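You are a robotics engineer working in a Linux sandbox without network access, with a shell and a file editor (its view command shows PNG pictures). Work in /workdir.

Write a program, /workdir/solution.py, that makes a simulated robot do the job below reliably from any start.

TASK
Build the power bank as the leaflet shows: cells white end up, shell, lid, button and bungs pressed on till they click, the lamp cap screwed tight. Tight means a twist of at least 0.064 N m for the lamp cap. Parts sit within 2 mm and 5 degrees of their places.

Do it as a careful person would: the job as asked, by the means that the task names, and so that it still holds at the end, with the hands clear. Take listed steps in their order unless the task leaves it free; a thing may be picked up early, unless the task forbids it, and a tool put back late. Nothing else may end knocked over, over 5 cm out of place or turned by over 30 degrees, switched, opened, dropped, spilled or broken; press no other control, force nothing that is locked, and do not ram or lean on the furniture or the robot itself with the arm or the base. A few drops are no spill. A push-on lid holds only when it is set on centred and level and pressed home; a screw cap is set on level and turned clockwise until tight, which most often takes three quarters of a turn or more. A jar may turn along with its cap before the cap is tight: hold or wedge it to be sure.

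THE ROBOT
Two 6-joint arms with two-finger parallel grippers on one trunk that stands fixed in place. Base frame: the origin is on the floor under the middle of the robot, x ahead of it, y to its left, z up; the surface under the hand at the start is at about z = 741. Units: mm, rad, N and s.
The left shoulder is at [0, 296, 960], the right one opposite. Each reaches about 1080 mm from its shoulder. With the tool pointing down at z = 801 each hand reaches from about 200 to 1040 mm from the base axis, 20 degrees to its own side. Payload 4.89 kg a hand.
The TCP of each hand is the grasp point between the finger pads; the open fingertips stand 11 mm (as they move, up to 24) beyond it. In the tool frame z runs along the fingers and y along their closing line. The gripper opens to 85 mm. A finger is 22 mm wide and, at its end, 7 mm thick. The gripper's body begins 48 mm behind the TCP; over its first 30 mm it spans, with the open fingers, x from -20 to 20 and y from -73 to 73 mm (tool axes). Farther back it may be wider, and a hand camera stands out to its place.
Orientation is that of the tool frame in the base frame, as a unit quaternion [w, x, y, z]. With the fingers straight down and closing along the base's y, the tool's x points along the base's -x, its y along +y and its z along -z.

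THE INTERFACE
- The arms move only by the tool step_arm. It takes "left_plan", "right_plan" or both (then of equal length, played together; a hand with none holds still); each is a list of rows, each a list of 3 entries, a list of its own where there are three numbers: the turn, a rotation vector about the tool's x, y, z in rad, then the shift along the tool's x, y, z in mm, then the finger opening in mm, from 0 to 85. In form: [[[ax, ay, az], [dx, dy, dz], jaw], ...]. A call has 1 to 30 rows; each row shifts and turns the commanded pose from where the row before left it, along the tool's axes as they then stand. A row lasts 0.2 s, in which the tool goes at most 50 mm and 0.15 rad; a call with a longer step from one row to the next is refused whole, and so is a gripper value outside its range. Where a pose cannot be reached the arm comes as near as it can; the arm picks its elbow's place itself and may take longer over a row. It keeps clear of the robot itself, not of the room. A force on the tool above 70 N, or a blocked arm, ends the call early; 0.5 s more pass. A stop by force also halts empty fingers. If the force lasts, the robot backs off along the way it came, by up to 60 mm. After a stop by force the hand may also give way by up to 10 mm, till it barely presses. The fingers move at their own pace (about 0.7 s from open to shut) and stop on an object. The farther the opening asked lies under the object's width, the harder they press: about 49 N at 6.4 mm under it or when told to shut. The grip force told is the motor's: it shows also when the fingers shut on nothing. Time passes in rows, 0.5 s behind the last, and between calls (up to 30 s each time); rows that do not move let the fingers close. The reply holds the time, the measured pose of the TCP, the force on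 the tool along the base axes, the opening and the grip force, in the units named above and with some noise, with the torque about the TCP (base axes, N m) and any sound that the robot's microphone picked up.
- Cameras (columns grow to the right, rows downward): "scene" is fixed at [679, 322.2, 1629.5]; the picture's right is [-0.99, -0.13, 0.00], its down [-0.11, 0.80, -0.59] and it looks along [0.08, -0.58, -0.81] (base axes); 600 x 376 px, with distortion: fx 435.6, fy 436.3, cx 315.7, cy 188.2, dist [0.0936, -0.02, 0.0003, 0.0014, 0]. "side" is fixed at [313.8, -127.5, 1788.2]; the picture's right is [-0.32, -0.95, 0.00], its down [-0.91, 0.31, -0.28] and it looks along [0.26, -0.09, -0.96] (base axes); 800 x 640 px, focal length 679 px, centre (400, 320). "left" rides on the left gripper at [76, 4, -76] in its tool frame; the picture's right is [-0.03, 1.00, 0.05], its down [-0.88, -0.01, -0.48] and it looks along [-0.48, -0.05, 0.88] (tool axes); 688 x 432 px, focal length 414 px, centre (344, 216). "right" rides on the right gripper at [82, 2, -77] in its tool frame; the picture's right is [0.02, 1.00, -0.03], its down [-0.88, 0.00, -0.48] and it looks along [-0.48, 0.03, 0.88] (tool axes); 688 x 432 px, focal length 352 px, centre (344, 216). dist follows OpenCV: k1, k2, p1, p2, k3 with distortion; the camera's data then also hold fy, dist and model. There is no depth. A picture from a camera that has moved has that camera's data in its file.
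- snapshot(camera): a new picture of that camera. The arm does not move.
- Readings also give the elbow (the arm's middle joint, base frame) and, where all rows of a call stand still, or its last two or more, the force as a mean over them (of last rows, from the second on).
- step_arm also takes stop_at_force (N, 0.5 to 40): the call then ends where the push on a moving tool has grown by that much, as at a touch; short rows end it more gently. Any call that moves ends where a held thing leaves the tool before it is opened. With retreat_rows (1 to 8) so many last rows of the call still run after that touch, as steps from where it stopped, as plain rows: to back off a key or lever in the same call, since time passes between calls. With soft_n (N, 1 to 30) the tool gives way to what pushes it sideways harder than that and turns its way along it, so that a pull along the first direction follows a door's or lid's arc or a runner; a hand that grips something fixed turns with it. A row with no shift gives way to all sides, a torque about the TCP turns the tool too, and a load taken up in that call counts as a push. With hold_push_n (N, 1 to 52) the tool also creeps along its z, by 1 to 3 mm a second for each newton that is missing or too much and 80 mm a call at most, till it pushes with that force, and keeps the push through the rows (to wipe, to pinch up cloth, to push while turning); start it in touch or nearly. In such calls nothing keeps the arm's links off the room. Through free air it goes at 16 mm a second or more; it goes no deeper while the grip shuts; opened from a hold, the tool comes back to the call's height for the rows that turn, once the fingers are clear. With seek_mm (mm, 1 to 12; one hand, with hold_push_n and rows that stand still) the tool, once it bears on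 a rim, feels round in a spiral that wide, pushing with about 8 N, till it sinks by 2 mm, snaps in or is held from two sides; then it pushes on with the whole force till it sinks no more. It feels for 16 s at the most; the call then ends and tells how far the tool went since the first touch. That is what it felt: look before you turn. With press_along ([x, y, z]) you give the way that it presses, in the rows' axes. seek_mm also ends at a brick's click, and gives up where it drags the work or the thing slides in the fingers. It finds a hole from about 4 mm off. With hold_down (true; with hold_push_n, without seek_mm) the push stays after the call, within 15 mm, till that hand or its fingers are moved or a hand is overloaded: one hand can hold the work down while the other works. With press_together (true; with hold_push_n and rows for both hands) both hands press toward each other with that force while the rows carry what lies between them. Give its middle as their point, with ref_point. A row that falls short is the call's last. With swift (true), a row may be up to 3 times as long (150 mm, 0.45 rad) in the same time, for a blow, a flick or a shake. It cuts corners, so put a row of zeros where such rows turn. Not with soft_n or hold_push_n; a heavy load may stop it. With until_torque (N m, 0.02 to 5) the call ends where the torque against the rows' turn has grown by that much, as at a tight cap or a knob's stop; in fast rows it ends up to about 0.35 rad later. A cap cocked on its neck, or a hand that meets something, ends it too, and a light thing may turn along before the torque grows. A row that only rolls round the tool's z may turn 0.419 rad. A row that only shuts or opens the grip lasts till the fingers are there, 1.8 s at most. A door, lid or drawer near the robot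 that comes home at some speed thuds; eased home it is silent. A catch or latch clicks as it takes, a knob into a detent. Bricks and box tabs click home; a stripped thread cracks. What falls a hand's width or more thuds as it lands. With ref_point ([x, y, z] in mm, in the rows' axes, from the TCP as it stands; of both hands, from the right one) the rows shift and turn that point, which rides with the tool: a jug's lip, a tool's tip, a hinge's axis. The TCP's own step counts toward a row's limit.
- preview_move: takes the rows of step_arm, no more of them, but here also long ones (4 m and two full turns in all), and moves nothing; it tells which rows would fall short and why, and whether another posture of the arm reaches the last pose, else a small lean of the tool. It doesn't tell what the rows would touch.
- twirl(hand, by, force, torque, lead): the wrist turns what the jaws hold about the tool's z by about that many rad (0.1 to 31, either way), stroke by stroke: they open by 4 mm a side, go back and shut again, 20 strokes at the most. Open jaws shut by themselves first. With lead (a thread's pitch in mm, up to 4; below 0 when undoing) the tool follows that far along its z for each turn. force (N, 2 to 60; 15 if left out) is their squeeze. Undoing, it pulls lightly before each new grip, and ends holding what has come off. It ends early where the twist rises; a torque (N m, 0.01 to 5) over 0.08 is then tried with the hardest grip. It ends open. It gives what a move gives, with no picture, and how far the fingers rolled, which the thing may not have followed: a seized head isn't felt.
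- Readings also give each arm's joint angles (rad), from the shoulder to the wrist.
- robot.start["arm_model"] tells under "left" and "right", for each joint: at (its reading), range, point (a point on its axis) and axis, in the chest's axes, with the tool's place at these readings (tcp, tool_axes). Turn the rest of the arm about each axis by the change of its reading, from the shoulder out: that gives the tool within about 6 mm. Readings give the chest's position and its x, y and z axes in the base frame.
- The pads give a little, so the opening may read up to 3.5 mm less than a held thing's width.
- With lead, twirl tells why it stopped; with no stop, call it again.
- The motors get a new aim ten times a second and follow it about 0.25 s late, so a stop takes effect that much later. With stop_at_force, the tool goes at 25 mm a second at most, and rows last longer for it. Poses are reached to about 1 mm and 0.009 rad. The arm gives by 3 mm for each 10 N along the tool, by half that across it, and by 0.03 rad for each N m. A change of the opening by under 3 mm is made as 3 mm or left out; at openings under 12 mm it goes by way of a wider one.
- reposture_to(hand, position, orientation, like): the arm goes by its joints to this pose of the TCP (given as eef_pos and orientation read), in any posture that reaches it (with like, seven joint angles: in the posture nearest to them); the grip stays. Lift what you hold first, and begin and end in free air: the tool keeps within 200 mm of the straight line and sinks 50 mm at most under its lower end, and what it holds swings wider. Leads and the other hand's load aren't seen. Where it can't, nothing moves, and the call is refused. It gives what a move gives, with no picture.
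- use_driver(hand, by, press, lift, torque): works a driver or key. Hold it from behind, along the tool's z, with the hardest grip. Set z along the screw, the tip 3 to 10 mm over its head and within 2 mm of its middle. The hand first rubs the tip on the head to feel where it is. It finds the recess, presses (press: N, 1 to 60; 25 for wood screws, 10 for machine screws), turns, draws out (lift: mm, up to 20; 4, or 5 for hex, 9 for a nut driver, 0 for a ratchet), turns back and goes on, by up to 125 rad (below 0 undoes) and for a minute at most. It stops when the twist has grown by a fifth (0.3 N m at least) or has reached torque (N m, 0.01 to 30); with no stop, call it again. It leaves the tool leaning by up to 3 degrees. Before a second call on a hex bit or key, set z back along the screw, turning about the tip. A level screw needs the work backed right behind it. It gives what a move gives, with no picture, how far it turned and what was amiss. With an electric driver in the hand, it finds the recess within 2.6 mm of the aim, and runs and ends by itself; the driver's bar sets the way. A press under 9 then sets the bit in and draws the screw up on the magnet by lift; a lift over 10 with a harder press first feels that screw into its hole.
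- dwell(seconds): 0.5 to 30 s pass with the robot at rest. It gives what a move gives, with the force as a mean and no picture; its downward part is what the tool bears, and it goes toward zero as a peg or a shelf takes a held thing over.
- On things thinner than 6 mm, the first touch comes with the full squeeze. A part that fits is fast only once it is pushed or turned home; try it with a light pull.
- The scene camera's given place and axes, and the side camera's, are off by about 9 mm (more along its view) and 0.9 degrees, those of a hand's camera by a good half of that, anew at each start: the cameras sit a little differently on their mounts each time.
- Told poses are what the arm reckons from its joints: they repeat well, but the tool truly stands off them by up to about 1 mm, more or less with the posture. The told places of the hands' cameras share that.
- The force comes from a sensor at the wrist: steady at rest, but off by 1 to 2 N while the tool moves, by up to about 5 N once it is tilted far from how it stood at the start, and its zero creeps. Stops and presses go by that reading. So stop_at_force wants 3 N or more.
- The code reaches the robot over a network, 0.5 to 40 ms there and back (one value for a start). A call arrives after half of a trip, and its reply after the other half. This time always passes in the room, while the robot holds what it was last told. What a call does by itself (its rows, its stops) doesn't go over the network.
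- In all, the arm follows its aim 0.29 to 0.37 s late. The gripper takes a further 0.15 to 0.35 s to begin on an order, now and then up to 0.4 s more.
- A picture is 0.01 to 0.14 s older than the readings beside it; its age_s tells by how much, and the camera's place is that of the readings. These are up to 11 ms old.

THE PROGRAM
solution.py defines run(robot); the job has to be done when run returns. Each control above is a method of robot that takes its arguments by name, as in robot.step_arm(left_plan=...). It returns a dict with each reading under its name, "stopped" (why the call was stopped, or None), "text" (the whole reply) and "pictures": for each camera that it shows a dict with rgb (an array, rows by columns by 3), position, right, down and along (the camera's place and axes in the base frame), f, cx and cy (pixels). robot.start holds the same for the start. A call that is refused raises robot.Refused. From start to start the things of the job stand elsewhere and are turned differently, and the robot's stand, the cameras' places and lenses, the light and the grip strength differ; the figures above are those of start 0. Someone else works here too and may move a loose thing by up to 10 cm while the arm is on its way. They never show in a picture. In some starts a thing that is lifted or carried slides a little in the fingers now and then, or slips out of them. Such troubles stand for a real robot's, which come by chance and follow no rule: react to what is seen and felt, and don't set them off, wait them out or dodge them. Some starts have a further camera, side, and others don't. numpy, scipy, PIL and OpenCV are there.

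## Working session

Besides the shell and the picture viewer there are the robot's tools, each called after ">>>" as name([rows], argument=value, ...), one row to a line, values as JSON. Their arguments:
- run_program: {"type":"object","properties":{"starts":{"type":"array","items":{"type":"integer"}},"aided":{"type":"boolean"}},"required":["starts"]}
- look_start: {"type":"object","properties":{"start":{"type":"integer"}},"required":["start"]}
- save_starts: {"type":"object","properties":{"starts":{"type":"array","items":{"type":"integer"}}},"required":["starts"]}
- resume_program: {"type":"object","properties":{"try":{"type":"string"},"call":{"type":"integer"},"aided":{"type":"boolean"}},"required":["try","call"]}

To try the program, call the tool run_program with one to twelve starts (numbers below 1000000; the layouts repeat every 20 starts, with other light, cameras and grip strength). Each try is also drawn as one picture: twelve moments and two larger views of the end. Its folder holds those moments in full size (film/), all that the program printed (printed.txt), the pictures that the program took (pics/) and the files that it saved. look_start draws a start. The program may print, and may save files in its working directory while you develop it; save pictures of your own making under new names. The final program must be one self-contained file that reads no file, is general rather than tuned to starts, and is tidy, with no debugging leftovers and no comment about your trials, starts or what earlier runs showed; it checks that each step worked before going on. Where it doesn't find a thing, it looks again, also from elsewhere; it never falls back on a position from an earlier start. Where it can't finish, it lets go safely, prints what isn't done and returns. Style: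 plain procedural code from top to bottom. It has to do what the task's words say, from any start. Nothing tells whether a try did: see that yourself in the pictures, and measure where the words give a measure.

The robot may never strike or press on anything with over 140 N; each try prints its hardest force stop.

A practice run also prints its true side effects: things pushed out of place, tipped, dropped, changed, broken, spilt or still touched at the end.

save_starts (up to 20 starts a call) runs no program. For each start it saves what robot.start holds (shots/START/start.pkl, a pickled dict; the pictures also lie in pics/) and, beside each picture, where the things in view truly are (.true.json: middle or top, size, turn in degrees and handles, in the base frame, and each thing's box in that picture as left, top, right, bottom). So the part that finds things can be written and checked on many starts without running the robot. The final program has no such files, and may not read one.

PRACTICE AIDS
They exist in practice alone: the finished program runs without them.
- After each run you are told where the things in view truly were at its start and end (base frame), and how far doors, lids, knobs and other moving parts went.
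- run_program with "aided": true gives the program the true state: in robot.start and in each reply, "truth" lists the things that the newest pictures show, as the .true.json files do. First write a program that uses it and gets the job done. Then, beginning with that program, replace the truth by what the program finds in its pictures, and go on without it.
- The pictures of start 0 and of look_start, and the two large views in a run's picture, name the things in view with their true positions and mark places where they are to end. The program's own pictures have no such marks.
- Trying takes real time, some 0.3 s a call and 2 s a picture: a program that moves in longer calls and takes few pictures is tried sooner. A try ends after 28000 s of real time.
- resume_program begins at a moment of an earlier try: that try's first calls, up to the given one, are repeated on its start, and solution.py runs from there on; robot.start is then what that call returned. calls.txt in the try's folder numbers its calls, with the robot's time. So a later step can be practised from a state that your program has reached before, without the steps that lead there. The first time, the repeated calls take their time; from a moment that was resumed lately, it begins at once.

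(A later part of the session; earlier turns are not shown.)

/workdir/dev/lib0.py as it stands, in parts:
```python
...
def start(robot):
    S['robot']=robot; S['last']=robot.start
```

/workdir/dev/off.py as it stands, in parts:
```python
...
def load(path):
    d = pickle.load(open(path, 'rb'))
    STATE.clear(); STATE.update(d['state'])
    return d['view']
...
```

```bash
cd /workdir/dev; cat src/f_setup.py src/g_find.py
```

```text
# ---------------------------------------------------------------- getting to know the bench

def heading_to(hand, point):
    out = point - STATE[hand]["base"]
    return np.arctan2(out[1], out[0])


def look_at(hand, target, yaw, tilt, distance, aside=0.0):
    """A picture of the target from that far and as near that side as reach and room allow, or None."""
    arm = STATE[hand]
    options = [(turn, lean) for turn in np.arange(-5, 6) * 0.25 for lean in np.arange(9) * 0.12]
    for turn, lean in sorted(options, key=lambda option: np.hypot(0.4 * option[0], option[1])):
        pose = spin(0, 0, yaw + turn) @ spin(0, tilt - lean, 0) @ DOWN
        pose[:3, 3] = target - apply(pose @ arm["mount"] @ arm["error"], [aside, -0.08 * distance, distance])
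        pose = raised(pose, 85.0)
        if room_gap(hand, pose, 85.0) > 12:
            travel(hand, pose, 85)
            return snap(hand)
    return None


def holder_in(view, z):
    """The holder's pose and scale as they seem on a level, or None."""
    grey = channel(view, "grey")
    deck = np.array([[x, y, HOLDER_TOP] for x in (47, 60) for y in (-12, 0, 12)]
                    + [[x, 0, HOLDER_TOP] for x in (-42, -17, 8)])
    found = []
    for pose, size, count in grids(spots(view, z, 6, 1), (0.84, 1.16))[:12]:
        for place in (pose, pose @ spin(0, 0, np.pi)):
            place = place @ shift(-CELLS_X * size, 0, 0)
            points = apply(place, deck * size)
            shade = sample(grey, project(view, points)).mean() / np.median(grey)
            if shade < 0.6 and shows(view, points).all():
                found.append((shade - 0.15 * count, place, size))
    return min(found, key=lambda item: item[0])[1:] if found else None


def set_bench(holder):
    """Takes the table's height and the bench's direction from the holder in its jig."""
    STATE["table"] = holder[2, 3] - 2.3 - 10 * STATE["scale"]
    STATE["bench"] = upright([*holder[:2, 3], STATE["table"]], yaw_of(holder) + (np.pi if holder[1, 0] > 0 else 0))
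    STATE["leaflet"] = STATE["bench"] @ shift(0, 175, 0) @ spin(1.12, 0, 0), (-320, 0, -150), (320, 330, 0)
    STATE["things"] = [{"kind": "holder", "pose": holder, "fitted": True}]


def calibrate(hand, thing):
    """Finds the error of the hand's camera from pictures of a thing from several sides.

    Returns the thing's pose as this arm reckons it and the kit's scale.
    """
    take_turn(hand)
    arm, kind, pose = STATE[hand], thing["kind"], thing["pose"]
    marks = np.array([[x + CELLS_X, y, 0] for x, y in CELL_GRID]) if kind == "holder" else middle_of(kind, STANDING)[None]
    middle = apply(pose, marks.mean(0))
    views, pixels = [], []
    for yaw, tilt, distance, aside in ((1.45, 0.5, 225, 0), (1.2, 0.0, 225, 0), (0, 0.1, 330, -110), (0, 0.1, 230, 70),
                                       (-1.2, 0.0, 225, 0), (-1.45, 0.5, 225, 0)):
        view = look_at(hand, middle, heading_to(hand, middle) + yaw, tilt, distance, aside)
        if view and kind == "holder":
            found = holder_in(view, pose[2, 3])
            seen = [apply(found[0], marks * found[1])] if found else []
        else:
            seen = [apply(other, marks) for other, _ in (detect(kind, [view]) if view else [])]
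        seen = [points for points in seen if length(points.mean(0) - middle) < 19]
        if seen:
            views.append(view)
            pixels.append(project(view, seen[0]))
    if len(views) < 4:
        raise Trouble(f"the {hand} camera saw the {kind} too seldom")
    growth = 0.1 if kind == "holder" else 0.0
    spread = np.array([20, 20, 20, 0.1, growth, 5, 5, 5, 0.01, 0.01, 0.01])

    def unpack(x):
        x = x * spread
        return (upright(middle + x[:3], x[3]) @ shift(*-middle) @ pose, STATE["scale"] + x[4],
                arm["error"] @ shift(*x[5:8]) @ spin(*x[8:]))

    def misses(x):
        place, size, error = unpack(x)
        points = apply(place, marks * (size if growth else 1))
        return np.concatenate([(project(view, points, view["told"] @ error) - seen).ravel()
                               for view, seen in zip(views, pixels)] + [2 * x])

    scale = STATE["scale"]
    pose, STATE["scale"], arm["error"] = unpack(least_squares(misses, np.zeros(11), loss="soft_l1").x)
    pose, share, size, off = fit(views, PARTS[kind]["loops"], pose, upright(middle, 0),
                                 [5, 5, 5, 0, 0, 0.05, growth / 2, 5, 5, 5, 0.02, 0.02, 0.02], (5, 3, 2, 1.5))
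    arm["error"], STATE["scale"] = arm["error"] @ off, scale
    if share < 0.6:
        raise Trouble(f"the {hand} camera's pictures of the {kind} do not agree")
    arm["calibrated"] = True
    return pose, size


def find_holder():
    """Finds the holder, and with it the kit's scale, the bench and the right camera's error."""
    for x, y, yaw in ((740, -170, 0), (660, -280, 0), (760, -20, 0.3), (560, -150, 0), (850, -250, 0)):
        view = look_at("right", np.array([x, y, STATE["table"]]), yaw, 0.2, 470)
        found = view and holder_in(view, STATE["table"] + 12)
        if found:
            set_bench(found[0])
            try:
                pose, STATE["scale"] = calibrate("right", STATE["things"][0])
                return set_bench(pose)
            except Trouble as trouble:
                print(trouble)
    raise Trouble("the cell holder was not found")


# ---------------------------------------------------------------- finding the parts

def hull_of(kind, pose=STANDING):
    return apply(pose, PARTS[kind]["hull"] * STATE["scale"])


def middle_of(kind, pose):
    corners = hull_of(kind)
    return apply(pose, (corners.min(0) + corners.max(0)) / 2)


def resting(kind, rest, point, yaw, lift=0.0):
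    """The pose of a part that lies in this way with its middle over a point of the table."""
    foot = min(0.0, hull_of(kind, rest)[:, 2].min())
    x, y, _ = middle_of(kind, rest)
    return upright([*point[:2], STATE["table"] + lift - foot], yaw) @ shift(-x, -y, 0) @ rest


def end_for_end(kind, pose):
    return pose @ shift(*2 * middle_of(kind, STANDING)) @ DOWN


def loose(kind):
    return [thing for thing in STATE["things"] if thing["kind"] == kind and not thing["fitted"]]


def fitted(kind):
    return [thing for thing in STATE["things"] if thing["kind"] == kind and thing["fitted"]]


def missing():
    return [kind for kind, part in PARTS.items() if len(loose(kind) + fitted(kind)) < part["count"]]


def forget(thing):
    STATE["things"] = [other for other in STATE["things"] if other is not thing]


def things_gap(balls, things):
    """The least distance from the balls to these things."""
    least = 99.0
    for thing in things:
        local = apply(invert(thing["pose"]), balls[:, :3])
        if (length(local) - balls[:, 3]).min() < 125 + least:
            solids = np.array(PARTS[thing["kind"]]["solids"])[:, None] * STATE["scale"]
            outside = np.abs(local - solids[..., :3]) - solids[..., 3:6]
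            beside = outside[..., :2] + solids[..., 6:]
            beside = length(np.maximum(beside, 0)) + np.minimum(beside.max(-1), 0) - solids[..., 6]
            both = np.stack([beside, outside[..., 2]], -1)
            least = min(least, (length(np.maximum(both, 0)) + np.minimum(both.max(-1), 0) - balls[:, 3]).min())
    return least


def blob_guesses(kind, view):
    """Poses whose silhouettes cover a patch of the part's colour."""
    part = PARTS[kind]
    mask = cv2.morphologyEx(painted(view, part["colour"]).astype(np.uint8), cv2.MORPH_OPEN, np.ones((2, 2)))
    for contour in cv2.findContours(mask, cv2.RETR_EXTERNAL, cv2.CHAIN_APPROX_SIMPLE)[0]:
        blob = cv2.convexHull(contour).astype(np.float32) - 0.5
        area, (centre, _, _) = cv2.contourArea(blob), cv2.minAreaRect(blob)
        for rest in part["rests"] if area > 25 else []:
            start = on_level(view, centre, middle_of(kind, resting(kind, rest, (0, 0), 0))[2])

            def misfit(x):
                outline = silhouette(view, hull_of(kind, resting(kind, rest, start[:2] + x[:2], x[2] / 30)))
                common = cv2.intersectConvexConvex(blob, outline)[0]
                return 1 - common / (area + cv2.contourArea(outline) - common)

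            first = min((np.array([0, 0, 30 * yaw]) for yaw in np.arange(0, np.pi, 0.2)), key=misfit)
            if misfit(first) < 0.62:
                best = minimize(misfit, first, method="Nelder-Mead",
                                options={"initial_simplex": first + 3 * np.eye(4, 3), "xatol": .3, "fatol": .01})
                if best.fun < 0.45:
                    for turn in BOTH_WAYS if kind == "lid" else (0,):
                        yield resting(kind, rest, start[:2] + best.x[:2], best.x[2] / 30 + turn)


def guesses(kind, view):
    """The poses at which a picture seems to show such a part."""
    table, scale = STATE["table"], STATE["scale"]
    if "colour" in PARTS[kind]:
        yield from blob_guesses(kind, view)
    if kind == "cell":
        for point in spots(view, table + 2 + 64 * scale, 7 * scale, 1):
            pose = resting(kind, STANDING, point, 0, 2)
            if painted(view, "purple")[paint(view, hull_of(kind, pose)) > 0].mean() > 0.1:
                yield pose
    if kind == "board":
        for stand in STATE["stands"][-3:]:
            for middle in (-42, 0, 42):
                yield ranked([view], PORTS, [
                    resting(kind, STANDING, apply(stand, [(middle + x) * scale, y, 0]), yaw_of(stand) + yaw, 4)
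                    for x in range(-10, 11) for y in range(-6, 7) for yaw in (-0.1, 0, 0.1)])[0]
    if kind == "cap":
        for point in spots(view, table + 11 * scale, 13.5 * scale, 1)[:40]:
            yield resting(kind, STANDING, point, 0)
    if kind == "spacer":
        for pose, _, _ in grids(spots(view, table + 5 + 10 * scale, 5.4 * scale, -1), (0.93 * scale, 1.07 * scale))[:12:4]:
            yield resting(kind, STANDING, pose[:3, 3], yaw_of(pose), 5)


def shade(views, pose, marks):
    """How much brighter than the table these points of a part show, summed over the pictures."""
    points = apply(pose, marks * STATE["scale"])
    return sum(sample(channel(view, "grey"), project(view, points)).mean() / np.median(channel(view, "grey")) - 0.6
               for view in views if shows(view, points).all())


def upside_down(views, shell):
    """Whether the shell's large letters, which belong above the small ones, show below them."""
    rows = np.array([[[x, 27.5, side * z] for x in range(-44, 45)] for side in (1, -1) for z in (6, 8, 10, 12, 19)])
    middle, evidence = shell @ shift(*middle_of("shell", STANDING)), 0.0
    for view in views:
        source = apply(invert(middle), eye(view)[:3, 3])
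        points = apply(middle, rows * [1, np.sign(source[1]), 1] * STATE["scale"])
        seen = shows(view, points).all(0)
        if abs(source[1]) > 30 + 0.35 * length(source) and seen.mean() > 0.5:
            shades = sample(view["rgb"], project(view, points))[:, seen, 0].mean(1).reshape(2, 5)
            above, below = shades[:, :4].mean(1) - shades[:, 4]
            evidence += below - above
    return evidence > 5


def refined(kind, views, pose, reaches=(6, 3, 2)):
    """A resting part's pose fitted to the pictures, and the share of its outline that they bear out."""
    standing = tilt_of(pose) < 0.5
    lean = 0.04 if standing and kind in CARDS else 0
    lift = 4.0 if kind in ("spacer", "plate") else 2.0 if standing and kind == "cell" else 0.3
    turn = 0 if standing and PARTS[kind]["turns"] is ALL_ROUND else 0.15
    axes = upright(middle_of(kind, pose), yaw_of(pose))
    pose, share, _, _ = fit(views, PARTS[kind]["loops"], pose, axes, [6, 6, lift, 0, lean, turn], reaches)
    if lean:
        top = shift(*2 * middle_of(kind, STANDING))
        pose = upright((pose @ top)[:3, 3], yaw_of(pose)) @ invert(top)
    if kind == "shell" and upside_down(views, pose):
        pose = end_for_end(kind, pose)
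    if kind == "lid" and shade(views, pose, circle(1.5, 17, 42.2)) > shade(views, pose, circle(1.5, 17, -42.2)):
        pose = pose @ spin(0, 0, np.pi)
    return pose, share


def detect(kind, views):
    """All that looks like this part, as (pose, share), the likeliest first."""
    found = []
    for view in views:
        for pose in guesses(kind, view):
            middle = middle_of(kind, pose)
            if on_bench(view, middle) and not any(length(middle - middle_of(kind, other)) < 9 and share > 0.75
                                            for other, share in found):
                pose, share = refined(kind, [view], pose)
                if share > 0.5:
                    found.append(refined(kind, [v for v in views if v is view or shows(v, hull_of(kind, pose)).mean() > .6],
                                         pose, (5, 3, 2)))
    best = []
    for pose, share in sorted(found, key=lambda item: -item[1]):
        if share > 0.4 and all(length(middle_of(kind, pose) - middle_of(kind, other)) > 15 for other, _ in best):
            best.append((pose, share))
    return best


def on_bench(view, point):
    """Whether a point lies over the free table and not behind the leaflet, whose drawings look like parts."""
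    x, y, _ = apply(invert(STATE["bench"]), point)
    leaflet, low, high = STATE["leaflet"]
    source, end = apply(invert(leaflet), [eye(view)[:3, 3], point])
    crossing = source + (end - source) * source[2] / (source[2] - end[2])
    drawn = end[2] < 0 < source[2] and low[0] < crossing[0] < high[0] and low[1] < crossing[1] < high[1]
    return not drawn and -600 < x < WALL_X and FRONT_Y < y < WALL_Y and (abs(x) > 70 * STATE["scale"] or abs(y) > 30)


def find_leaflet(views):
    """Narrows the room kept for the leaflet to where its edges show."""
    bench, edges = STATE["bench"], [loop(rectangle(420, 297, 0, 0, 148.5) / STATE["scale"], "grey")]
    pose = ranked(views, edges, [bench @ upright([x, y, 0], yaw) @ spin(1.03, 0, 0) for y in range(160, 240, 3)
                                 for x in range(-150, 151, 4) for yaw in (-0.04, -0.02, 0, 0.02, 0.04)])[0]
    pose, share, _, _ = fit(views, edges, pose, upright(pose[:3, 3], yaw_of(pose)), [5, 5, 0, 0.03, 0, 0.03])
    if share > 0.35:
        grown = ranked(views, edges, [pose @ shift(x, 0, 0) @ np.diag([size, size, 1, 1]) for x in range(-40, 41, 2)
                                      for size in np.arange(0.88, 1.125, 0.01)])[0]
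        size, pose[:3, 3] = length(grown[:3, 0]), grown[:3, 3]
        STATE["leaflet"] = pose, (-214 * size, -3, -150), (214 * size, 300 * size, 1)


def take_stock(kind, views, things):
    """Puts what the pictures show of this kind in the place of the given loose things."""
    for thing in things:
        forget(thing)
    for pose, share in detect(kind, views):
        middle = np.array([[*middle_of(kind, pose)[:2], STATE["table"] + z, 0] for z in (3, 8, 12, 30)])
        wanted = PARTS[kind]["count"] - len(fitted(kind)) - len(loose(kind))
        if things_gap(middle, STATE["things"]) > 1.5 and (wanted > 0 or wanted > -2 and share > 0.7):
            STATE["things"].append({"kind": kind, "pose": pose, "share": share, "fitted": False})
            if kind in CARDS:
                STATE["stands"].append(pose)


def survey(hand, turn=0.0, nudge=0.0):
    """Looks the table over and lists the loose parts anew."""
    take_turn(hand)
    bench = STATE["bench"]
    views = [look_at(hand, apply(bench, [x + nudge, y + nudge / 2, 0]), yaw_of(bench) + np.pi / 2 + turn, 0.25, 440)
             for x, y in ((-310, -170), (-310, 150), (-30, 150), (250, 150), (250, -170), (-30, -170))]
    views = [view for view in views if view]
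    if not turn:
        find_leaflet(views)
    STATE["things"] = [thing for thing in STATE["things"] if thing["fitted"]]
    for kind in PARTS:
        if len(fitted(kind)) < PARTS[kind]["count"]:
            take_stock(kind, views, [])
```

```bash
cd /workdir/dev; cat src/h_grasp.py src/i_carry.py src/j_build.py
```

```text
# ---------------------------------------------------------------- choosing a grip

def grip_of(hold):
    """The tool's pose in the part's frame."""
    scale = STATE["scale"]
    tool = DOWN @ spin(0, hold["tilt"], 0)
    pad = apply(tool, [[x, 0, tip_depth(hold["width"] * scale) - z] for x in range(-11, 12) for z in range(30)])
    lift = hold["low"] * scale - pad[:, 2].min()
    middle = pad[pad[:, 2] + lift <= hold["high"] * scale, 0].mean()
    place = upright([*np.multiply(hold["point"], scale), lift], hold["yaw"])
    return invert(hold["frame"]) @ place @ shift(hold["aside"] - middle, 0, 0) @ tool


def jaw_for(hold):
    return min(85.0, hold["width"] * STATE["scale"] + hold["spare"])


def hand_gap(tool, jaw, things):
    """The room in mm that the hand has to spare from the table and these things."""
    balls = moved_balls(tool, hand_balls(jaw))
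    large = balls[:, 3] > 10
    balls[:, 3] += 3 * large
    return min((balls[:, 2] - balls[:, 3] - 20 * large).min() - STATE["table"] + 2.5, things_gap(balls, things))


def backed(tool, distance):
    return tool @ shift(0, 0, -distance)


def access(hand, kind, pose, hold, others):
    """The best way to have this hold on a part at this pose, as (cost, tool pose); the cost is infinite if there is none."""
    jaw, grip = jaw_for(hold), grip_of(hold)
    best = np.inf, None
    for turn in PARTS[kind]["turns"]:
        tool = pose @ spin(0, 0, turn) @ grip
        if tool[2, 2] > -0.4 or abs(tool[2, 1]) > 0.1:
            continue
        cost = 0.3 * abs(roll_of(hand, tool))
        room = min(room_gap(hand, place, jaw) for place in (tool, raised(backed(tool, LOOK_BACK), jaw)))
        if room > 5 and cost < best[0]:
            gap = min(hand_gap(backed(tool, back), jaw, others) for back in (0, 12, 25, 45))
            own = things_gap(moved_balls(tool, hand_balls(jaw)), [{"kind": kind, "pose": pose}])
            cost += 0.2 * max(0, 20 - room) + 2 * max(0, 3 - gap) + 0.1 * max(0, 10 - gap)
            if min(gap, own) > 0.3 and cost < best[0]:
                best = cost, tool
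    return best


def plan(thing, goals, fetching=False):
    """The best hand and hold to take a thing to one of the goals, or None."""
    kind, others = thing["kind"], [other for other in STATE["things"] if other is not thing]
    best = {"cost": np.inf}
    for hold in sorted(PARTS[kind]["holds"], key=lambda hold: hold["cost"]):
        for hand, extra in (("right", 0), ("left", 3 if fetching or kind in CARDS else np.inf)):
            cost = hold["cost"] + extra
            if cost < best["cost"] and (fetching or not hold["fetch"]):
                taking, take = access(hand, kind, thing["pose"], hold, others)
                for goal, far in goals:
                    if cost + taking + far < best["cost"]:
                        putting, put = access(hand, kind, goal, hold, others)
                        if cost + taking + far + putting < best["cost"]:
                            best = {"cost": cost + taking + far + putting, "hand": hand, "hold": hold, "take": take,
                                    "goal": put @ invert(grip_of(hold))}
    return best if "hand" in best else None


# ---------------------------------------------------------------- picking up and setting down

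def close_looks(hand, hover, jaw):
    """Two pictures of what lies before the hand at this pose: one from the side, then one from there."""
    high = backed(hover, (raised(hover, jaw) - hover)[2, 3] / -hover[2, 2])
    views = []
    for roll in sorted((1.3, -1.3, 0.7, -0.7), key=lambda roll: (-abs(roll), abs(roll_of(hand, hover) + roll))):
        side = raised(high @ spin(0, 0, roll), jaw)
        if not views and room_gap(hand, side, jaw) > 8:
            travel(hand, side, jaw)
            views.append(snap(hand))
    travel(hand, hover, jaw)
    return views + [snap(hand)]


def make_ready(hand, thing):
    take_turn(hand)
    if not STATE[hand]["calibrated"]:
        forget(thing)
        calibrate(hand, thing)
        STATE["things"].append(thing)


def pick_up(thing, way):
    """Takes a thing in the planned way, after a close look at it."""
    kind, hand, hold = thing["kind"], way["hand"], way["hold"]
    width, grip = hold["width"] * STATE["scale"], invert(thing["pose"]) @ way["take"]
    views = close_looks(hand, backed(way["take"], LOOK_BACK), 85)
    pose, _ = refined(kind, views, thing["pose"], (10, 5, 3, 2))
    share = refined(kind, views[-1:], pose, (2,))[1]
    note(kind, hand, hold["tilt"], hold["aside"], "cost", way["cost"], "share", share, six(invert(thing["pose"]) @ pose), "z", pose[2, 3] - STATE["table"])
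    take = pose @ grip
    if share < 0.35:
        take_stock(kind, views[-1:], [thing])
        raise Trouble(f"the {kind} is not where it was seen")
    thing["pose"] = pose
    for other in missing():
        take_stock(other, views, [])
    if length(take[:3, 3] - way["take"][:3, 3]) > 5:
        raise Trouble(f"the {kind} lies otherwise than it seemed")
    set_jaw(hand, jaw_for(hold))
    settle(hand, backed(take, 30))
    if glide(hand, take, 4, stop_at_force=6):
        raise Trouble(f"the fingers met something at the {kind}")
    note("last look", share, refined(kind, [snap(hand)], pose, (3, 2))[1])
    set_jaw(hand, width - hold["squeeze"])
    note("grip", opening(hand) - width, STATE["reply"][hand + "_force"])
    least = (width + STATE[hand]["jaw"]) / 2
    if not max(least, width - 3.5) < opening(hand) < width + 2.5:
        set_jaw(hand, jaw_for(hold))
        raise Trouble(f"the fingers did not get the {kind}")
    miss = invert(told(hand)) @ take
    STATE[hand]["load"] = {
        "kind": kind, "hold": hold, "least": least, "down": down_in_hand(hand),
        "balls": np.column_stack([hull_of(kind), np.full(len(hull_of(kind)), 2.0)]),
        "grip": shift(miss[0, 3], 0, miss[2, 3]) @ spin(0, rotation_vector(miss)[1], 0) @ invert(grip_of(hold))}
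    forget(thing)
    glide(hand, shift(0, 0, 25) @ take, 5)


def down_in_hand(hand):
    """The angle from the fingers' direction to straight down."""
    return np.arctan2(*-STATE[hand]["aim"][2, [0, 2]])


def look_in_hand(hand):
    """Measures how far the load has slid and turned between the pads."""
    load = STATE[hand]["load"]
    kind, grip, card = load["kind"], load["grip"], load["kind"] in CARDS
    view = {**snap(hand), "told": STATE[hand]["mount"]}
    loops = PARTS[kind].get("held", PARTS[kind]["loops"])
    pivot = shift(*apply(grip, 2 * middle_of(kind, STANDING))) if card else shift(0, 0, tip_depth(opening(hand)) - 8)
    downs = np.linspace(load["down"], down_in_hand(hand), 1 + int(15 * abs(load["down"] - down_in_hand(hand))))
    start = ranked([view], loops, [shift(*apply(spin(0, down, 0), [0, 0, way])) @ pivot @ spin(0, turn, 0) @ invert(pivot) @ grip
                                   for way in np.arange(-14, 20, 0.5) for down in downs
                                   for turn in (np.arange(-0.1, 0.101, 0.01) if card else [0])])[0]
    axes, aside = pivot @ spin(0, downs.mean(), 0), 2.0 * (len(downs) > 1)
    slid, share, _, _ = fit([view], loops, start, axes, [aside, 0.3, 3, 0.003, 0.05 * card, 0.003], (4, 2, 2))
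    turned, better, _, _ = fit([view], loops, start, axes, [3, 0.3, 3, 0.003, 0.1, 0.003], (12, 6, 3, 2))
    f = lambda g: six(invert(axes) @ g @ invert(grip) @ axes)[[0, 1, 2, 4]]; note("in hand", share, f(slid), better, f(turned))
    if better > max(share + 0.25, 0.55):
        slid = turned
    if card or length(hull_of(kind, slid) - hull_of(kind, grip)).max() > 2.2:
        load["grip"] = slid


def holding_at(hand, pose):
    """The tool's pose that brings the load to this pose."""
    return pose @ invert(STATE[hand]["load"]["grip"])


def let_go(hand):
    """Opens the fingers and draws them off the load. Returns where that was left."""
    load, tool = STATE[hand]["load"], told(hand)
    STATE[hand]["load"] = None
    set_jaw(hand, jaw_for(load["hold"]))
    glide(hand, backed(STATE[hand]["aim"], 45), 9)
    return tool @ load["grip"]


def free_places(kind, rests):
    """Poses for the part where a fresh picture shows bare table before the holder, each with a cost."""
    take_turn("right")
    bench, radius = STATE["bench"], length(np.ptp(hull_of(kind), axis=0)[:2]) / 2 + 25
    view = look_at("right", apply(bench, [-60, -210, 0]), yaw_of(bench) + np.pi / 2, 0.25, 440)
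    image = np.log(cv2.GaussianBlur(view["rgb"], (0, 0), 1.2) + 25)
    edges = cv2.morphologyEx(image, cv2.MORPH_GRADIENT, np.ones((3, 3))).max(2) > 0.06
    places = []
    for x in range(-300, 201, 25):
        for y in range(-280, -119, 20):
            ring = apply(bench, circle(radius, 0, x, y))
            if shows(view, ring).all() and things_gap(np.array([[*ring.mean(0), radius]]), STATE["things"]) > 5:
                places.append((200 * edges[paint(view, ring) > 0].mean() + np.hypot(x + 80, y + 200) / 200, x, y))
    note("free", np.array(sorted(places)[:3]).ravel())
    yaws = (0,) if PARTS[kind]["turns"] is ALL_ROUND else np.arange(12) * np.pi / 6
    return [(resting(kind, rest, apply(bench, [x, y, 0]), yaw), cost + extra)
            for rest, extra in rests for cost, x, y in sorted(places)[:12:3] for yaw in yaws]


def set_down(hand, goal):
    """Lowers the load till it stands on the table and lets go."""
    kind = STATE[hand]["load"]["kind"]
    travel(hand, holding_at(hand, shift(0, 0, 50) @ goal))
    look_in_hand(hand)
    settle(hand, holding_at(hand, shift(0, 0, 8) @ goal), 10)
    glide(hand, holding_at(hand, shift(0, 0, -6) @ goal), 1, stop_at_force=4)
    pose = let_go(hand)
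    note("set down", six(invert(goal) @ pose))
    STATE["things"].append({"kind": kind, "pose": goal, "share": 1.0, "fitted": False, "fetched": True})


def fetch(thing):
    """Brings a thing to a free place, upright if that can be done."""
    kind, pose = thing["kind"], thing["pose"]
    rests = [(STANDING, 0)] + ([(PARTS[kind]["rests"][-1], 15)] if tilt_of(pose) > 0.5 else [])
    way = plan(thing, free_places(kind, rests), fetching=True)
    if way is None:
        raise Trouble(f"no hand gets at the {kind}")
    make_ready(way["hand"], thing)
    pick_up(thing, way)
    set_down(way["hand"], way["goal"])


# ---------------------------------------------------------------- building

def goal_of(step):
    """Where the step's part belongs: on its base as that was seen, squared with the holder."""
    base, holder = fitted(step["base"])[0]["pose"], fitted("holder")[0]["pose"]
    return upright(base[:3, 3], yaw_of(holder)) @ shift(*np.multiply(step["place"], STATE["scale"]))


def left_reckoning(hover):
    """How far off the right arm's reckoning the left arm finds the work."""
    cell = fitted("cell")[-1]["pose"]
    views = close_looks("left", hover, 85)
    pose, share, _, _ = fit(views, PARTS["cell"]["loops"][1:], cell, cell, [3, 3, 3], (9, 4, 2))
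    note("left", share, (pose - cell)[:3, 3])
    if share < 0.6:
        raise Trouble("the left camera does not make out the cells")
    return pose @ invert(cell)


def height_over(hand, goal):
    return ((told(hand) @ STATE[hand]["load"]["grip"])[2, 3] - goal[2, 3]) / STATE["scale"]


def press(hand):
    """Pushes straight down, harder and harder. Tells whether the load snapped home."""
    for force, feeling in ((15, {}), (22, {"seek_mm": 2.5}), (30, {}), (40, {}), (50, {})):
        if STATE["sounds"]:
            break
        aim = STATE[hand]["aim"]
        follow(hand, [aim] * 6, hold_push_n=force, press_along=(-aim[2, :3]).tolist(), **feeling)
        note("press", force, STATE["reply"][hand + "_force"], (told(hand) - aim)[:3, 3], STATE["sounds"])
    return bool(STATE["sounds"])


def insert(hand, step, goal):
    """Lowers the load into its place, feeling round for it if it stands up on something."""
    entry = step["entry"] * STATE["scale"] + 3
    STATE["sounds"] = []
    for x, y in PROBES:
        if x == y == 0:
            travel(hand, raised(holding_at(hand, goal), STATE[hand]["jaw"], load_balls(hand)))
            look_in_hand(hand)
        put = holding_at(hand, goal)
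        put = shift(*(x * np.cross(put[:3, 1], [0, 0, -1]) + y * put[:3, 1])) @ put
        settle(hand, shift(0, 0, entry) @ put, 8)
        glide(hand, shift(0, 0, -3 - step["push"] / 3) @ put, 1.2, stop_at_force=step["push"])
        note("down", x, y, height_over(hand, goal), STATE["reply"].get("heard"))
        if height_over(hand, goal) < step["seated"] or STATE["sounds"]:
            if step["finish"] != "click" or press(hand):
                note("in", height_over(hand, goal))
                return
        glide(hand, shift(0, 0, entry + 3) @ put, 5)
    raise Trouble(f"the {step['kind']} does not go in")


def screw(hand):
    """Turns the cap till the wrist feels it tight."""
    for _ in range(3):
        STATE["reply"] = STATE["robot"].twirl(hand=hand, by=15.0, force=25, torque=0.16, lead=1.0)
        resync(hand)
        note("twirl", STATE["reply"]["fingers rolled"], STATE["reply"]["stopped"])
        if STATE["reply"]["stopped"]:
            return
    raise Trouble("the cap does not get tight")


def inspect(hand, kind, goal):
    """Looks whether the part sits at its goal. Returns its pose as seen."""
    views = close_looks(hand, backed(STATE[hand]["aim"], 25), 85)
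    loops = PARTS[kind].get("held", PARTS[kind]["loops"])[kind == "cell":]
    if kind in CARDS:
        start = ranked(views, loops, [goal @ spin(0, lean, 0) for lean in np.arange(-0.07, 0.071, 0.005)])[0]
        pose, share, _, _ = fit(views, loops, start, goal, [0.3, 1, 2, 0, 0.03, 0.02])
    else:
        pose, share, _, _ = fit(views, loops, goal, goal, [2, 2, 2, 0, 0, 0.03])
    note("SEEN", kind, share, six(invert(goal) @ pose))
    return pose


def choose(kind, goal):
    """The loose part that is best to take, and the way to take it straight to the goal, if there is one."""
    for turn, nudge in ((0.5, 40), (-0.5, -40), (1.2, 0)):
        if not loose(kind):
            survey("right", turn, nudge)
    if not loose(kind):
        raise Stuck(f"no loose {kind} is to be seen")
    likely = sorted(loose(kind), key=lambda thing: -thing["share"])[:PARTS[kind]["count"] - len(fitted(kind))]
    options = [(plan(thing, [(goal, 0)]), thing) for thing in likely]
    way, thing = min(options, key=lambda option: option[0]["cost"] if option[0] else np.inf)
    return thing, way


def fit_part(step):
    """One go at a step. Tells whether the part is now in place, not just brought nearer."""
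    kind = step["kind"]
    thing, way = choose(kind, goal_of(step))
    if way is None or way["cost"] > 7 and kind not in CARDS and not thing.get("fetched"):
        fetch(thing)
        return False
    hand, offset = way["hand"], np.eye(4)
    make_ready(hand, thing)
    if hand == "left":
        offset = left_reckoning(backed(way["goal"] @ grip_of(way["hold"]), LOOK_BACK))
    pick_up(thing, way)
    insert(hand, step, offset @ way["goal"])
    if step["finish"] == "screw":
        screw(hand)
    let_go(hand)
    pose = invert(offset) @ inspect(hand, kind, offset @ way["goal"])
    pose[2, 3] = way["goal"][2, 3]
    STATE["things"].append({"kind": kind, "pose": pose, "fitted": True})
    return True


def clear_hands():
    """Puts down what a hand still holds, and draws the hands up."""
    for hand in OTHER:
        arm = STATE[hand]
        if arm["load"]:
            glide(hand, raised(arm["aim"], arm["jaw"], load_balls(hand)), 10)
            mark(); raise Stuck("holding")
        elif raised(arm["aim"], 85)[2, 3] > arm["aim"][2, 3] + 1:
            glide(hand, backed(arm["aim"], 45), 9)


def carry_out(step):
    for _ in range(7):
        try:
            if fit_part(step):
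                return
        except Trouble as trouble:
            print(trouble)
            note("TROUBLE", trouble, STATE["reply"]["stopped"], STATE["reply"].get("heard"))
            clear_hands()
            if "slipped" in str(trouble):
                point = STATE["lost"]
                for yaw in (0.9, -0.9):
                    take_turn("right"); look_at("right", np.r_[point[:2], STATE["table"] + 20], yaw, 0.2, 300)
            mark()
    raise Stuck(f"the {step['kind']} could not be fitted")


def build():
    try:
        for step in STEPS[sum(thing["fitted"] for thing in STATE["things"]) - 1:]:
            mark()
            carry_out(step)
    except (Stuck, Trouble) as trouble:
        print("not done:", trouble)
    for hand in OTHER:
        park(hand)


def run(robot):
    STATE.update(robot=robot, reply=robot.start, table=741.0, scale=1.0, stands=[], sounds=[])
    for hand in OTHER:
        STATE[hand] = read_arm(robot.start, hand)
        note_parked(hand)
    for hand in OTHER:
        park(hand)
    find_holder()
    survey("right")
    note({k: len(loose(k)) for k in PARTS if len(loose(k)) != PARTS[k]["count"]}, STATE["scale"], STATE["table"])
    build()
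```

```bash
cd /workdir/dev; cat hook.py off.py build.sh ed.py mkresume.py show.py t3.py; ls ../runs | tail -40
```

```text
import pickle as _pickle, time as _time
np.set_printoptions(precision=2, suppress=True, linewidth=160)
_C = {"call": 0, "truth": None}
class _Spy:
    def __init__(self, robot):
        self._robot, self.start, self.Refused = robot, robot.start, robot.Refused
    def __getattr__(self, name):
        def call(**k):
            r = getattr(self._robot, name)(**k)
            _C["call"] += 1
            _C["truth"] = r.get("truth")
            if name == "snapshot":
                _C["raw"] = r["pictures"][k["camera"]]["rgb"]
            else:
                with open("log.txt", "a") as f:
                    h = "left" if "left_plan" in k or k.get("hand") == "left" else "right"
                    extra = [l for l in r["text"].split("\n") if not l.startswith(("time_s", "left_", "right_", "chest")) and "joints allow" not in l]
                    print(_C["call"], name[:5], h[0], {a: b for a, b in k.items() if "plan" not in a} or "", r["time_s"], r[h + "_eef_pos"], "F", r[h + "_force"], "M", r[h + "_moment"], "o", r[h + "_opening"], r[h + "_grasp_force"], " | ".join(extra), file=f)
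            return r
        return call
def _state():
    state = {k: v for k, v in STATE.items() if k not in ("robot", "reply")}
    state["reply"] = {k: v for k, v in STATE["reply"].items() if k not in ("pictures", "arm_model")}
    for h in ("left", "right"):
        if state[h]["load"]:
            state[h] = {**state[h], "load": {k: v for k, v in state[h]["load"].items() if k != "view"}}
    return state
_snap = snap
def snap(hand):
    view = _snap(hand)
    raw = {k: view[k] for k in ("hand", "told", "f", "centre", "jaw")}
    raw["png"] = cv2.imencode(".png", _C["raw"])[1]
    import inspect as _i
    tag = "/".join(f.function for f in _i.stack(0)[1:4])
    _pickle.dump({"view": raw, "state": _state(), "truth": _C["truth"], "tag": tag}, open("v%04d.pkl" % _C["call"], "wb"))
    return view
def mark(name=""):
    _pickle.dump(_state(), open("s%04d.pkl" % _C["call"], "wb"))
def note(*a):
    with open("notes.txt", "a") as f:
        print(_C["call"], *[round(float(x), 2) if isinstance(x, (float, np.floating)) else x for x in a], file=f)
def six(pose):
    return np.r_[pose[:3, 3], np.degrees(rotation_vector(pose))].round(1)
_run = run
def run(robot):
    spy = _Spy(robot)
    if "_RESUME" in globals():
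        _C["call"] = _RESUME[0]
        STATE.update(_pickle.loads(_RESUME[1]), robot=spy)
        if "right_eef_pos" in robot.start:
            STATE["reply"] = robot.start
        for h in ("left", "right"):
            STATE[h].setdefault("sent", STATE[h]["aim"]); STATE[h].setdefault("trim", np.eye(4))
            if "parked" not in STATE[h]:
                a = STATE[h]["aim"]; STATE[h]["aim"] = rolled_pose(h, np.array([370, 450 if h == "left" else -170, 1230.0]), np.array([0, 0, -1.0]), 0); note_parked(h); STATE[h]["aim"] = a
        return globals().get("resumed", build)()
    return _run(spy)
import glob, pickle, sys, os, time
exec(''.join(open(f).read() for f in sorted(glob.glob('/workdir/dev/src/*.py'))))
np.set_printoptions(precision=2, suppress=True, linewidth=160)
def load(path):
    d = pickle.load(open(path, 'rb'))
    STATE.clear(); STATE.update(d['state'])
    return d['view']
def bgr(view): return np.ascontiguousarray(view['rgb'][..., ::-1])
def sheet(ims, cols, out='/workdir/dev/v.png', sc=1):
    ims = [cv2.resize(i, None, fx=sc, fy=sc, interpolation=cv2.INTER_CUBIC if sc > 1 else cv2.INTER_AREA) for i in ims]
    H = max(i.shape[0] for i in ims); W = max(i.shape[1] for i in ims)
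    ims = [cv2.copyMakeBorder(i, 0, H - i.shape[0], 0, W - i.shape[1], 0) for i in ims]
    while len(ims) % cols: ims.append(ims[0] * 0)
    cv2.imwrite(out, np.vstack([np.hstack(ims[j:j + cols]) for j in range(0, len(ims), cols)]))
TRUTH = pickle.load(open('/workdir/dev/truth.pkl', 'rb'))
def folder(s): return glob.glob(f'/workdir/runs/0[01][901]_start{s}')[-1]
def views(s, tag=None):
    out = []
    for f in sorted(glob.glob(folder(s) + '/v*.pkl')):
        d = pickle.load(open(f, 'rb'))
        t = d['state'].get('tag') or 'calib'
        if tag is None or t == tag:
            out.append((t, d['view'], d['state']))
    return out
def use(state): STATE.clear(); STATE.update(state)
def views(s, tag=None):
    out = []; white = {}
    for f in sorted(glob.glob(folder(s) + '/v*.pkl')):
        d = pickle.load(open(f, 'rb'))
        t = d['state'].get('tag') or 'calib'
        h = d['view']['hand']
        if h not in white or tag is None or t == tag or (not isinstance(tag, str) and t in tag):
            use(d['state'])
            if h in white: STATE[h]['white'] = white[h]
            v = prepared(d['view']); white[h] = STATE[h]['white']
            if tag is None or t == tag or (not isinstance(tag, str) and t in tag):
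                out.append((t, v, d['state']))
    return out
def bgr(view): return np.ascontiguousarray(np.clip(view['rgb'][..., ::-1], 0, 255).astype(np.uint8))
NAMES = {'purple cell': 'cell', 'fibre divider': 'divider', 'charging board': 'board', 'cell spacer': 'spacer', 'contact plate': 'plate', 'case shell': 'shell', 'case lid': 'lid', 'lamp cap': 'cap', 'button cap': 'button'}
def tpose(t):
    c = t['centre']; return upright([c[0], c[1], t['foot_top_z'][0]], np.radians(t['yaw']))
def draw(im, view, loops, pose, col=(0, 0, 255), k=1, o=(0, 0)):
    for pts, n, l in outline_samples(view, eye(view), pose, STATE['scale'], loops):
        for p in (project(view, apply(pose, pts * STATE['scale'])) - o + .5) * k - .5:
            cv2.circle(im, (int(p[0] * 8), int(p[1] * 8)), 8, col, -1, cv2.LINE_AA, 3)
def crop(view, loops, pose, r, n=340):
    c = apply(pose, np.vstack([l['points'] for l in loops]).mean(0) * STATE['scale']); x, y = project(view, c); k = n / 2 / r
    M = np.array([[k, 0, -(x - r - .5) * k - .5], [0, k, -(y - r - .5) * k - .5]])
    im = cv2.warpAffine(bgr(view), M, (n, n), flags=cv2.INTER_CUBIC); draw(im, view, loops, pose, k=k, o=(x - r, y - r)); return im
def rundir(r, s='*'): return glob.glob(f'/workdir/runs/{r:03d}_start{s}')[0]
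def V(d, n):
    d = pickle.load(open(f'{d}/v{n:04d}.pkl', 'rb')); use(d['state']); v = d['view']
    v['rgb'] = cv2.imdecode(v.pop('png'), 1); v = prepared(v); v['tag'] = d['tag']; v['truth'] = d['truth']; v['n'] = n
    return v
def nums(d): return [int(f[-8:-4]) for f in sorted(glob.glob(d + '/v????.pkl'))]
def six(pose): return np.r_[pose[:3, 3], np.degrees(rotation_vector(pose))].round(1)
def note(*a): print(*a)
def label(im, t): cv2.putText(im, str(t), (4, 14), 0, .5, (0, 255, 255)); return im
#!/bin/bash
# build.sh [extra files...] : solution.py = src/*.py + extras
cd /workdir/dev; cat src/*.py "$@" > ../solution.py; python3 -m py_compile ../solution.py && rm -rf ../__pycache__
def edit(p,*pairs):
    s=open('/workdir/dev/src/'+p).read()
    for a,b in zip(pairs[::2],pairs[1::2]):
        if isinstance(a,tuple):
            i=s.index(a[0]); j=s.index(a[1],i) if a[1] else len(s); s=s[:i]+b+s[j:]
        else:
            assert s.count(a)==1,(a,s.count(a)); s=s.replace(a,b)
    open('/workdir/dev/src/'+p,'w').write(s)
import sys,glob
d=glob.glob(f'/workdir/runs/{int(sys.argv[1]):03d}_start'+(sys.argv[3] if len(sys.argv)>3 else '*'))[0]; n=int(sys.argv[2])
open('/workdir/dev/resume.py','w').write('\n_RESUME = (%d, %r)\n'%(n,open(f'{d}/s{n:04d}.pkl','rb').read()))
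# show.py run start cols scale n1 n2 ...
exec(open('/workdir/dev/off.py').read())
d=rundir(int(sys.argv[1]),sys.argv[2]); ns=[int(a) for a in sys.argv[5:]]
ims=[label(bgr(V(d,n)),n) for n in ns]; sheet(ims,int(sys.argv[3]),sc=float(sys.argv[4]))

def examine_views(hand, middle):
    for yaw, tilt in ((2.2, 0.3), (0.9, 0.0), (-0.7, 0.0), (-2.2, 0.3)):
        look_at(hand, middle, heading_to(hand, middle) + yaw, tilt - 0.2, 210)
def build():
    rng = np.random.default_rng(int(STATE["table"] * 1000))
    bench = STATE["bench"]
    places = [(x, y) for y in (-170, -250) for x in (-240, -150, -60, 30, 120)]
    for kind, (x, y) in zip(("cell", "divider", "board", "bung", "cap", "plate", "bung", "spacer", "button", "lid"), places):
        try:
            thing = loose(kind)[0]
            others = [o for o in STATE["things"] if o is not thing]
            over = rng.random() < 0.6 and kind not in CARDS or kind in ("plate", "spacer", "lid")
            best = None
            for h in PARTS[kind]["holds"]:
                c, take = access("right", kind, thing["pose"], h, others)
                c += 30 * abs(h["tilt"] - (0.75 if over else 0))
                if take is not None and (best is None or c < best["cost"]):
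                    best = {"cost": c, "hand": "right", "hold": h, "take": take}
            if best is None: continue
            pick_up(thing, best)
            point = apply(bench, [x, y, 95])
            along = unit(apply(bench, [0.3, 1, -0.1]) - bench[:3, 3])
            goals = [rolled_pose("right", point, along, r) for r in np.arange(-2.9, 2.9, 0.1)]
            goals = [g for g in goals if abs(g[2, 1]) < 0.15]
            goal = min(goals, key=lambda g: (g @ STATE["right"]["load"]["grip"])[2, 2] if over else -g[2, 0])
            goal = raised(goal, STATE["right"]["jaw"], load_balls("right"))
            travel("right", goal)
            goal = shift(0, 0, -25) @ goal
            glide("right", goal, 10)
            STATE["right"]["load"] = None
            set_jaw("right", 85)
            note("dropped", kind, over, goal[2, 3] - STATE["table"])
            STATE["tag"] = kind
            for yaw in (0.9, -0.9):
                look_at("right", apply(bench, [x, y, 20]), yaw, 0.2, 330)
            examine_views("right", apply(bench, [x, y + 15, 10]))
            mark()
        except Trouble as t:
            print(t); STATE["right"]["load"] = None; clear_hands()
    park("right")
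010_start29
010_start30
010_start31
011_start32
011_start33
011_start34
011_start35
011_start36
011_start37
011_start38
011_start39
012_start21
013_start21
014_start21
015_start21
016_start21
017_start21
018_start21
019_start21
020_start21
021_start21
022_start21
023_start21
024_start42
024_start44
024_start54
024_start57
025_start42
025_start44
025_start54
025_start57
026_start60
026_start62
026_start65
026_start71
026_start74
026_start77
027_start21
027_start74
027_start77
```

```bash
cd /workdir/runs; cat 027_start77/notes.txt | cut -c1-150; grep -n -i "stop\|short\|block" 027_start77/log.txt | cut -c1-420 | head -20
```

```text
28 {'holder': 0} 0.93 738.4
32 cell right 0.75 5.5 cost 0.01 share 0.97 [-0.3  0.3 -0.9  0.   0.   0. ] z -0.09
43 last look 0.97 0.93
44 grip 0.09 [-0.7, -1.8, 0.4]
55 divider right 0 4 cost 0.46 share 0.74 [-0.3  0.1  0.5  0.   0.  -0.2] z 4.04
66 last look 0.74 0.79
67 grip -0.2 [0.1, -0.1, 0.5]
77 board right 0 0 cost 0.47 share 1.0 [0.3 0.1 0.  0.  0.  0.1] z 4.06
88 last look 1.0 0.8
89 grip 0.17 [0.5, -0.2, 0.9]
101 bung right 0 0 cost 0.25 share 1.0 [-0.1  0.1 -0.2  0.   0.   0.2] z 1.13
109 last look 1.0 1.0
110 grip -0.06 [0.2, -0.4, 0.3]
121 cap right 0.75 0 cost 0.22 share 1.0 [-0.1  0.1  0.1  0.   0.   0. ] z 0.06
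126 last look 1.0 0.98
127 grip -0.22 [-0.7, -1.8, 0.2]
137 plate right 0.75 0 cost 4.38 share 0.94 [0.2 0.1 0.3 0.  0.  0.1] z 0.41
152 bung right 0.75 3 cost 0.62 share 1.0 [-0.9 -0.1  0.3  0.   0.  -3.1] z 0.22
163 last look 1.0 0.81
164 grip -0.09 [0.9, 0.3, -0.4]
27:42 step_ r {'stop_at_force': 6} 73.3 [503.3, -257.1, 806.2] F [-0.7, -2.0, 0.0] M [0.26, -0.04, -0.13] o 25.9 0.0 
31:47 step_ r  84.0 [509.3, -3.6, 900.2] F [1.6, 0.6, -3.0] M [-0.15, -0.29, -0.19] o 16.8 61.3 right hand out of reach, approached as far as the arm can: row 3 (row 3: the arm would meet the robot's body; short by 10.0 mm and 0.14 rad)
32:48 step_ r  85.2 [509.4, -3.6, 900.4] F [1.6, 0.4, -3.1] M [-0.16, -0.31, -0.15] o 16.8 61.5 right hand out of reach, approached as far as the arm can: row 3 (row 3: the arm would meet the robot's body; short by 6.0 mm and 0.07 rad)
33:49 step_ r  86.3 [509.2, -3.6, 901.2] F [1.8, 0.5, -3.0] M [-0.17, -0.29, -0.2] o 16.8 62.1 right hand out of reach, approached as far as the arm can: row 3 (row 3: the arm would meet the robot's body; short by 6.0 mm and 0.07 rad)
34:50 step_ r  87.1 [508.3, -3.2, 901.2] F [1.6, 0.8, -2.7] M [-0.13, -0.28, -0.21] o 16.8 61.6 right hand out of reach, approached as far as the arm can: row 1 (row 1: the arm would meet the robot's body; short by 7.0 mm and 0.017 rad)
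47:65 step_ r {'stop_at_force': 6} 107.5 [773.1, -141.3, 804.2] F [0.2, 0.1, 0.7] M [-0.01, 0.03, 0.01] o 51.1 0.0 
50:69 step_ r  116.4 [540.8, -91.7, 826.8] F [1.7, 1.2, -2.6] M [-0.2, -0.27, -0.29] o 38.8 17.2 right hand out of reach, approached as far as the arm can: row 21 (row 21: the arm would meet the robot's body; short by 15.0 mm and 0.052 rad) | the right forearm leant on something, up to 67 N | hardest press of base, trunk or arm so far: 47 N | stops so far: 1 | stopped in row 21 (right hand): the arm was blocked (fore
51:70 step_ r  117.8 [533.3, -90.3, 824.4] F [1.4, 1.0, -2.2] M [-0.16, -0.25, -0.21] o 38.8 17.4 right hand out of reach, approached as far as the arm can: row 4 (row 4: the arm would meet the robot's body; short by 3.0 mm and 0.017 rad) | the right forearm leant on something, up to 57 N | hardest press of base, trunk or arm so far: 47 N | stops so far: 2 | stopped in row 5 (right hand): the arm was blocked (forearm
52:71 step_ r  119.0 [532.9, -90.9, 826.5] F [1.6, 1.4, -2.1] M [-0.16, -0.22, -0.29] o 38.8 17.4 right hand out of reach, approached as far as the arm can: row 3 (row 3: the arm would meet the robot's body; short by 9.0 mm and 0.035 rad) | the right forearm leant on something, up to 46 N | hardest press of base, trunk or arm so far: 47 N | stops so far: 3 | stopped in row 4 (right hand): the arm was blocked (forearm
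53:72 step_ r  120.8 [493.9, -72.1, 838.2] F [1.5, 1.2, -2.6] M [-0.17, -0.28, -0.25] o 38.8 17.3 the right forearm leant on something, up to 12 N | hardest press of base, trunk or arm so far: 47 N | stops so far: 3
54:73 step_ r  127.4 [780.7, -185.1, 883.5] F [-0.1, -0.5, -0.3] M [0.07, -0.01, 0.02] o 85.0 0.2 heard: thud | hardest press of base, trunk or arm so far: 47 N | stops so far: 3
55:74 step_ r  128.4 [781.1, -185.4, 883.6] F [-0.1, -0.5, -0.3] M [0.06, 0.0, 0.02] o 85.0 0.0 hardest press of base, trunk or arm so far: 47 N | stops so far: 3
56:76 step_ r  132.0 [781.2, -185.3, 866.8] F [-0.1, -0.2, -0.1] M [0.04, -0.02, 0.03] o 85.0 0.2 hardest press of base, trunk or arm so far: 47 N | stops so far: 3
57:78 step_ r  133.5 [781.2, -185.3, 866.9] F [0.1, -0.4, -0.1] M [0.07, 0.0, 0.03] o 51.1 0.0 hardest press of base, trunk or arm so far: 47 N | stops so far: 3
58:79 step_ r  134.3 [780.4, -184.6, 837.7] F [0.5, -0.4, 0.4] M [0.06, 0.06, 0.01] o 51.1 0.1 hardest press of base, trunk or arm so far: 47 N | stops so far: 3
59:80 step_ r  135.1 [780.3, -184.8, 837.0] F [0.2, -0.3, -0.1] M [0.05, 0.02, 0.02] o 51.1 0.0 hardest press of base, trunk or arm so far: 47 N | stops so far: 3
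60:81 step_ r  135.9 [780.5, -184.7, 838.2] F [0.2, -0.9, -0.1] M [0.15, 0.02, 0.02] o 51.1 0.1 hardest press of base, trunk or arm so far: 47 N | stops so far: 3
61:82 step_ r  136.7 [779.8, -185.7, 838.2] F [0.1, -0.5, 0.1] M [0.09, 0.02, 0.02] o 51.1 0.1 hardest press of base, trunk or arm so far: 47 N | stops so far: 3
62:83 step_ r  137.4 [780.3, -184.7, 838.2] F [0.2, -0.4, 0.4] M [0.09, 0.03, 0.02] o 51.1 0.1 hardest press of base, trunk or arm so far: 47 N | stops so far: 3
63:84 step_ r  138.2 [780.3, -184.7, 838.2] F [0.4, -0.2, 0.2] M [0.06, 0.04, 0.02] o 51.1 0.0 hardest press of base, trunk or arm so far: 47 N | stops so far: 3
```

```bash
cd /workdir; python3 -c "
import pickle,numpy as np
s=pickle.load(open('shots/0/start.pkl','rb'))
for h in ('left','right'):
    m=s['arm_model'][h]
    for k,v in m.items(): print(h,k,v)
"; ls runs/027_start77 | grep -v pkl; ls runs/027_start77/film
```

```text
left at [0.45291, 0.3379, 0.0, 1.47986, 1.81811, 1.57062, 0.45239]
left range [[-2.96706, 2.96706], [-1.65806, 1.95477], [0.0, 0.0], [0.03491, 2.86234], [-1.15192, 4.76475], [-2.96706, 2.96706], [-3.05433, 3.05433]]
left point [[60.0, 420.0, 0.0], [-0.4, 295.9, 0.0], [-0.4, 295.9, 0.0], [183.6, 352.1, 401.0], [525.4, 185.7, 305.1], [469.8, 71.5, 305.1], [559.8, 27.7, 205.2]]
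left axis [[0.0, 0.0, -1.0], [0.4376, 0.8992, 0.0], [0.0, 0.0, 0.0], [0.4376, 0.8992, 0.0], [-0.4376, -0.8992, 0.0], [0.8992, -0.4376, 0.0002], [-0.0001, 0.0003, 1.0]]
left slides [False, False, False, False, False, False, False]
left tcp [559.8, 27.7, 63.1]
left tool_axes [[-1.0, 0.0005, -0.0001], [0.0005, 1.0, -0.0003], [0.0001, -0.0003, -1.0]]
right at [-0.46705, 0.05149, 0.0, 1.65038, 1.70152, 1.57132, -0.4681]
right range [[-2.96706, 2.96706], [-1.65806, 1.95477], [0.0, 0.0], [0.03491, 2.86234], [-1.15192, 4.76475], [-2.96706, 2.96706], [-3.05433, 3.05433]]
right point [[60.0, -420.0, 0.0], [122.1, -296.8, 0.0], [122.1, -296.8, 0.0], [82.7, -423.6, 424.4], [429.7, -598.6, 373.2], [486.9, -485.2, 373.2], [576.1, -530.3, 273.2]]
right axis [[0.0, 0.0, 1.0], [0.4503, 0.8929, 0.0], [0.0, 0.0, 0.0], [0.4503, 0.8929, 0.0], [-0.4503, -0.8929, 0.0], [-0.8929, 0.4503, 0.0003], [-0.0005, -0.0003, -1.0]]
right slides [False, False, False, False, False, False, False]
right tcp [576.0, -530.3, 131.2]
right tool_axes [[-1.0, -0.001, 0.0005], [-0.001, 1.0, -0.0003], [-0.0005, -0.0003, -1.0]]
calls.txt
film
film.png
log.txt
notes.txt
pics
printed.txt
solution.py
00_0s.png
01_22s.png
02_40s.png
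03_65s.png
04_83s.png
05_103s.png
06_127s.png
07_152s.png
08_189s.png
09_223s.png
10_269s.png
11_311s.png
```

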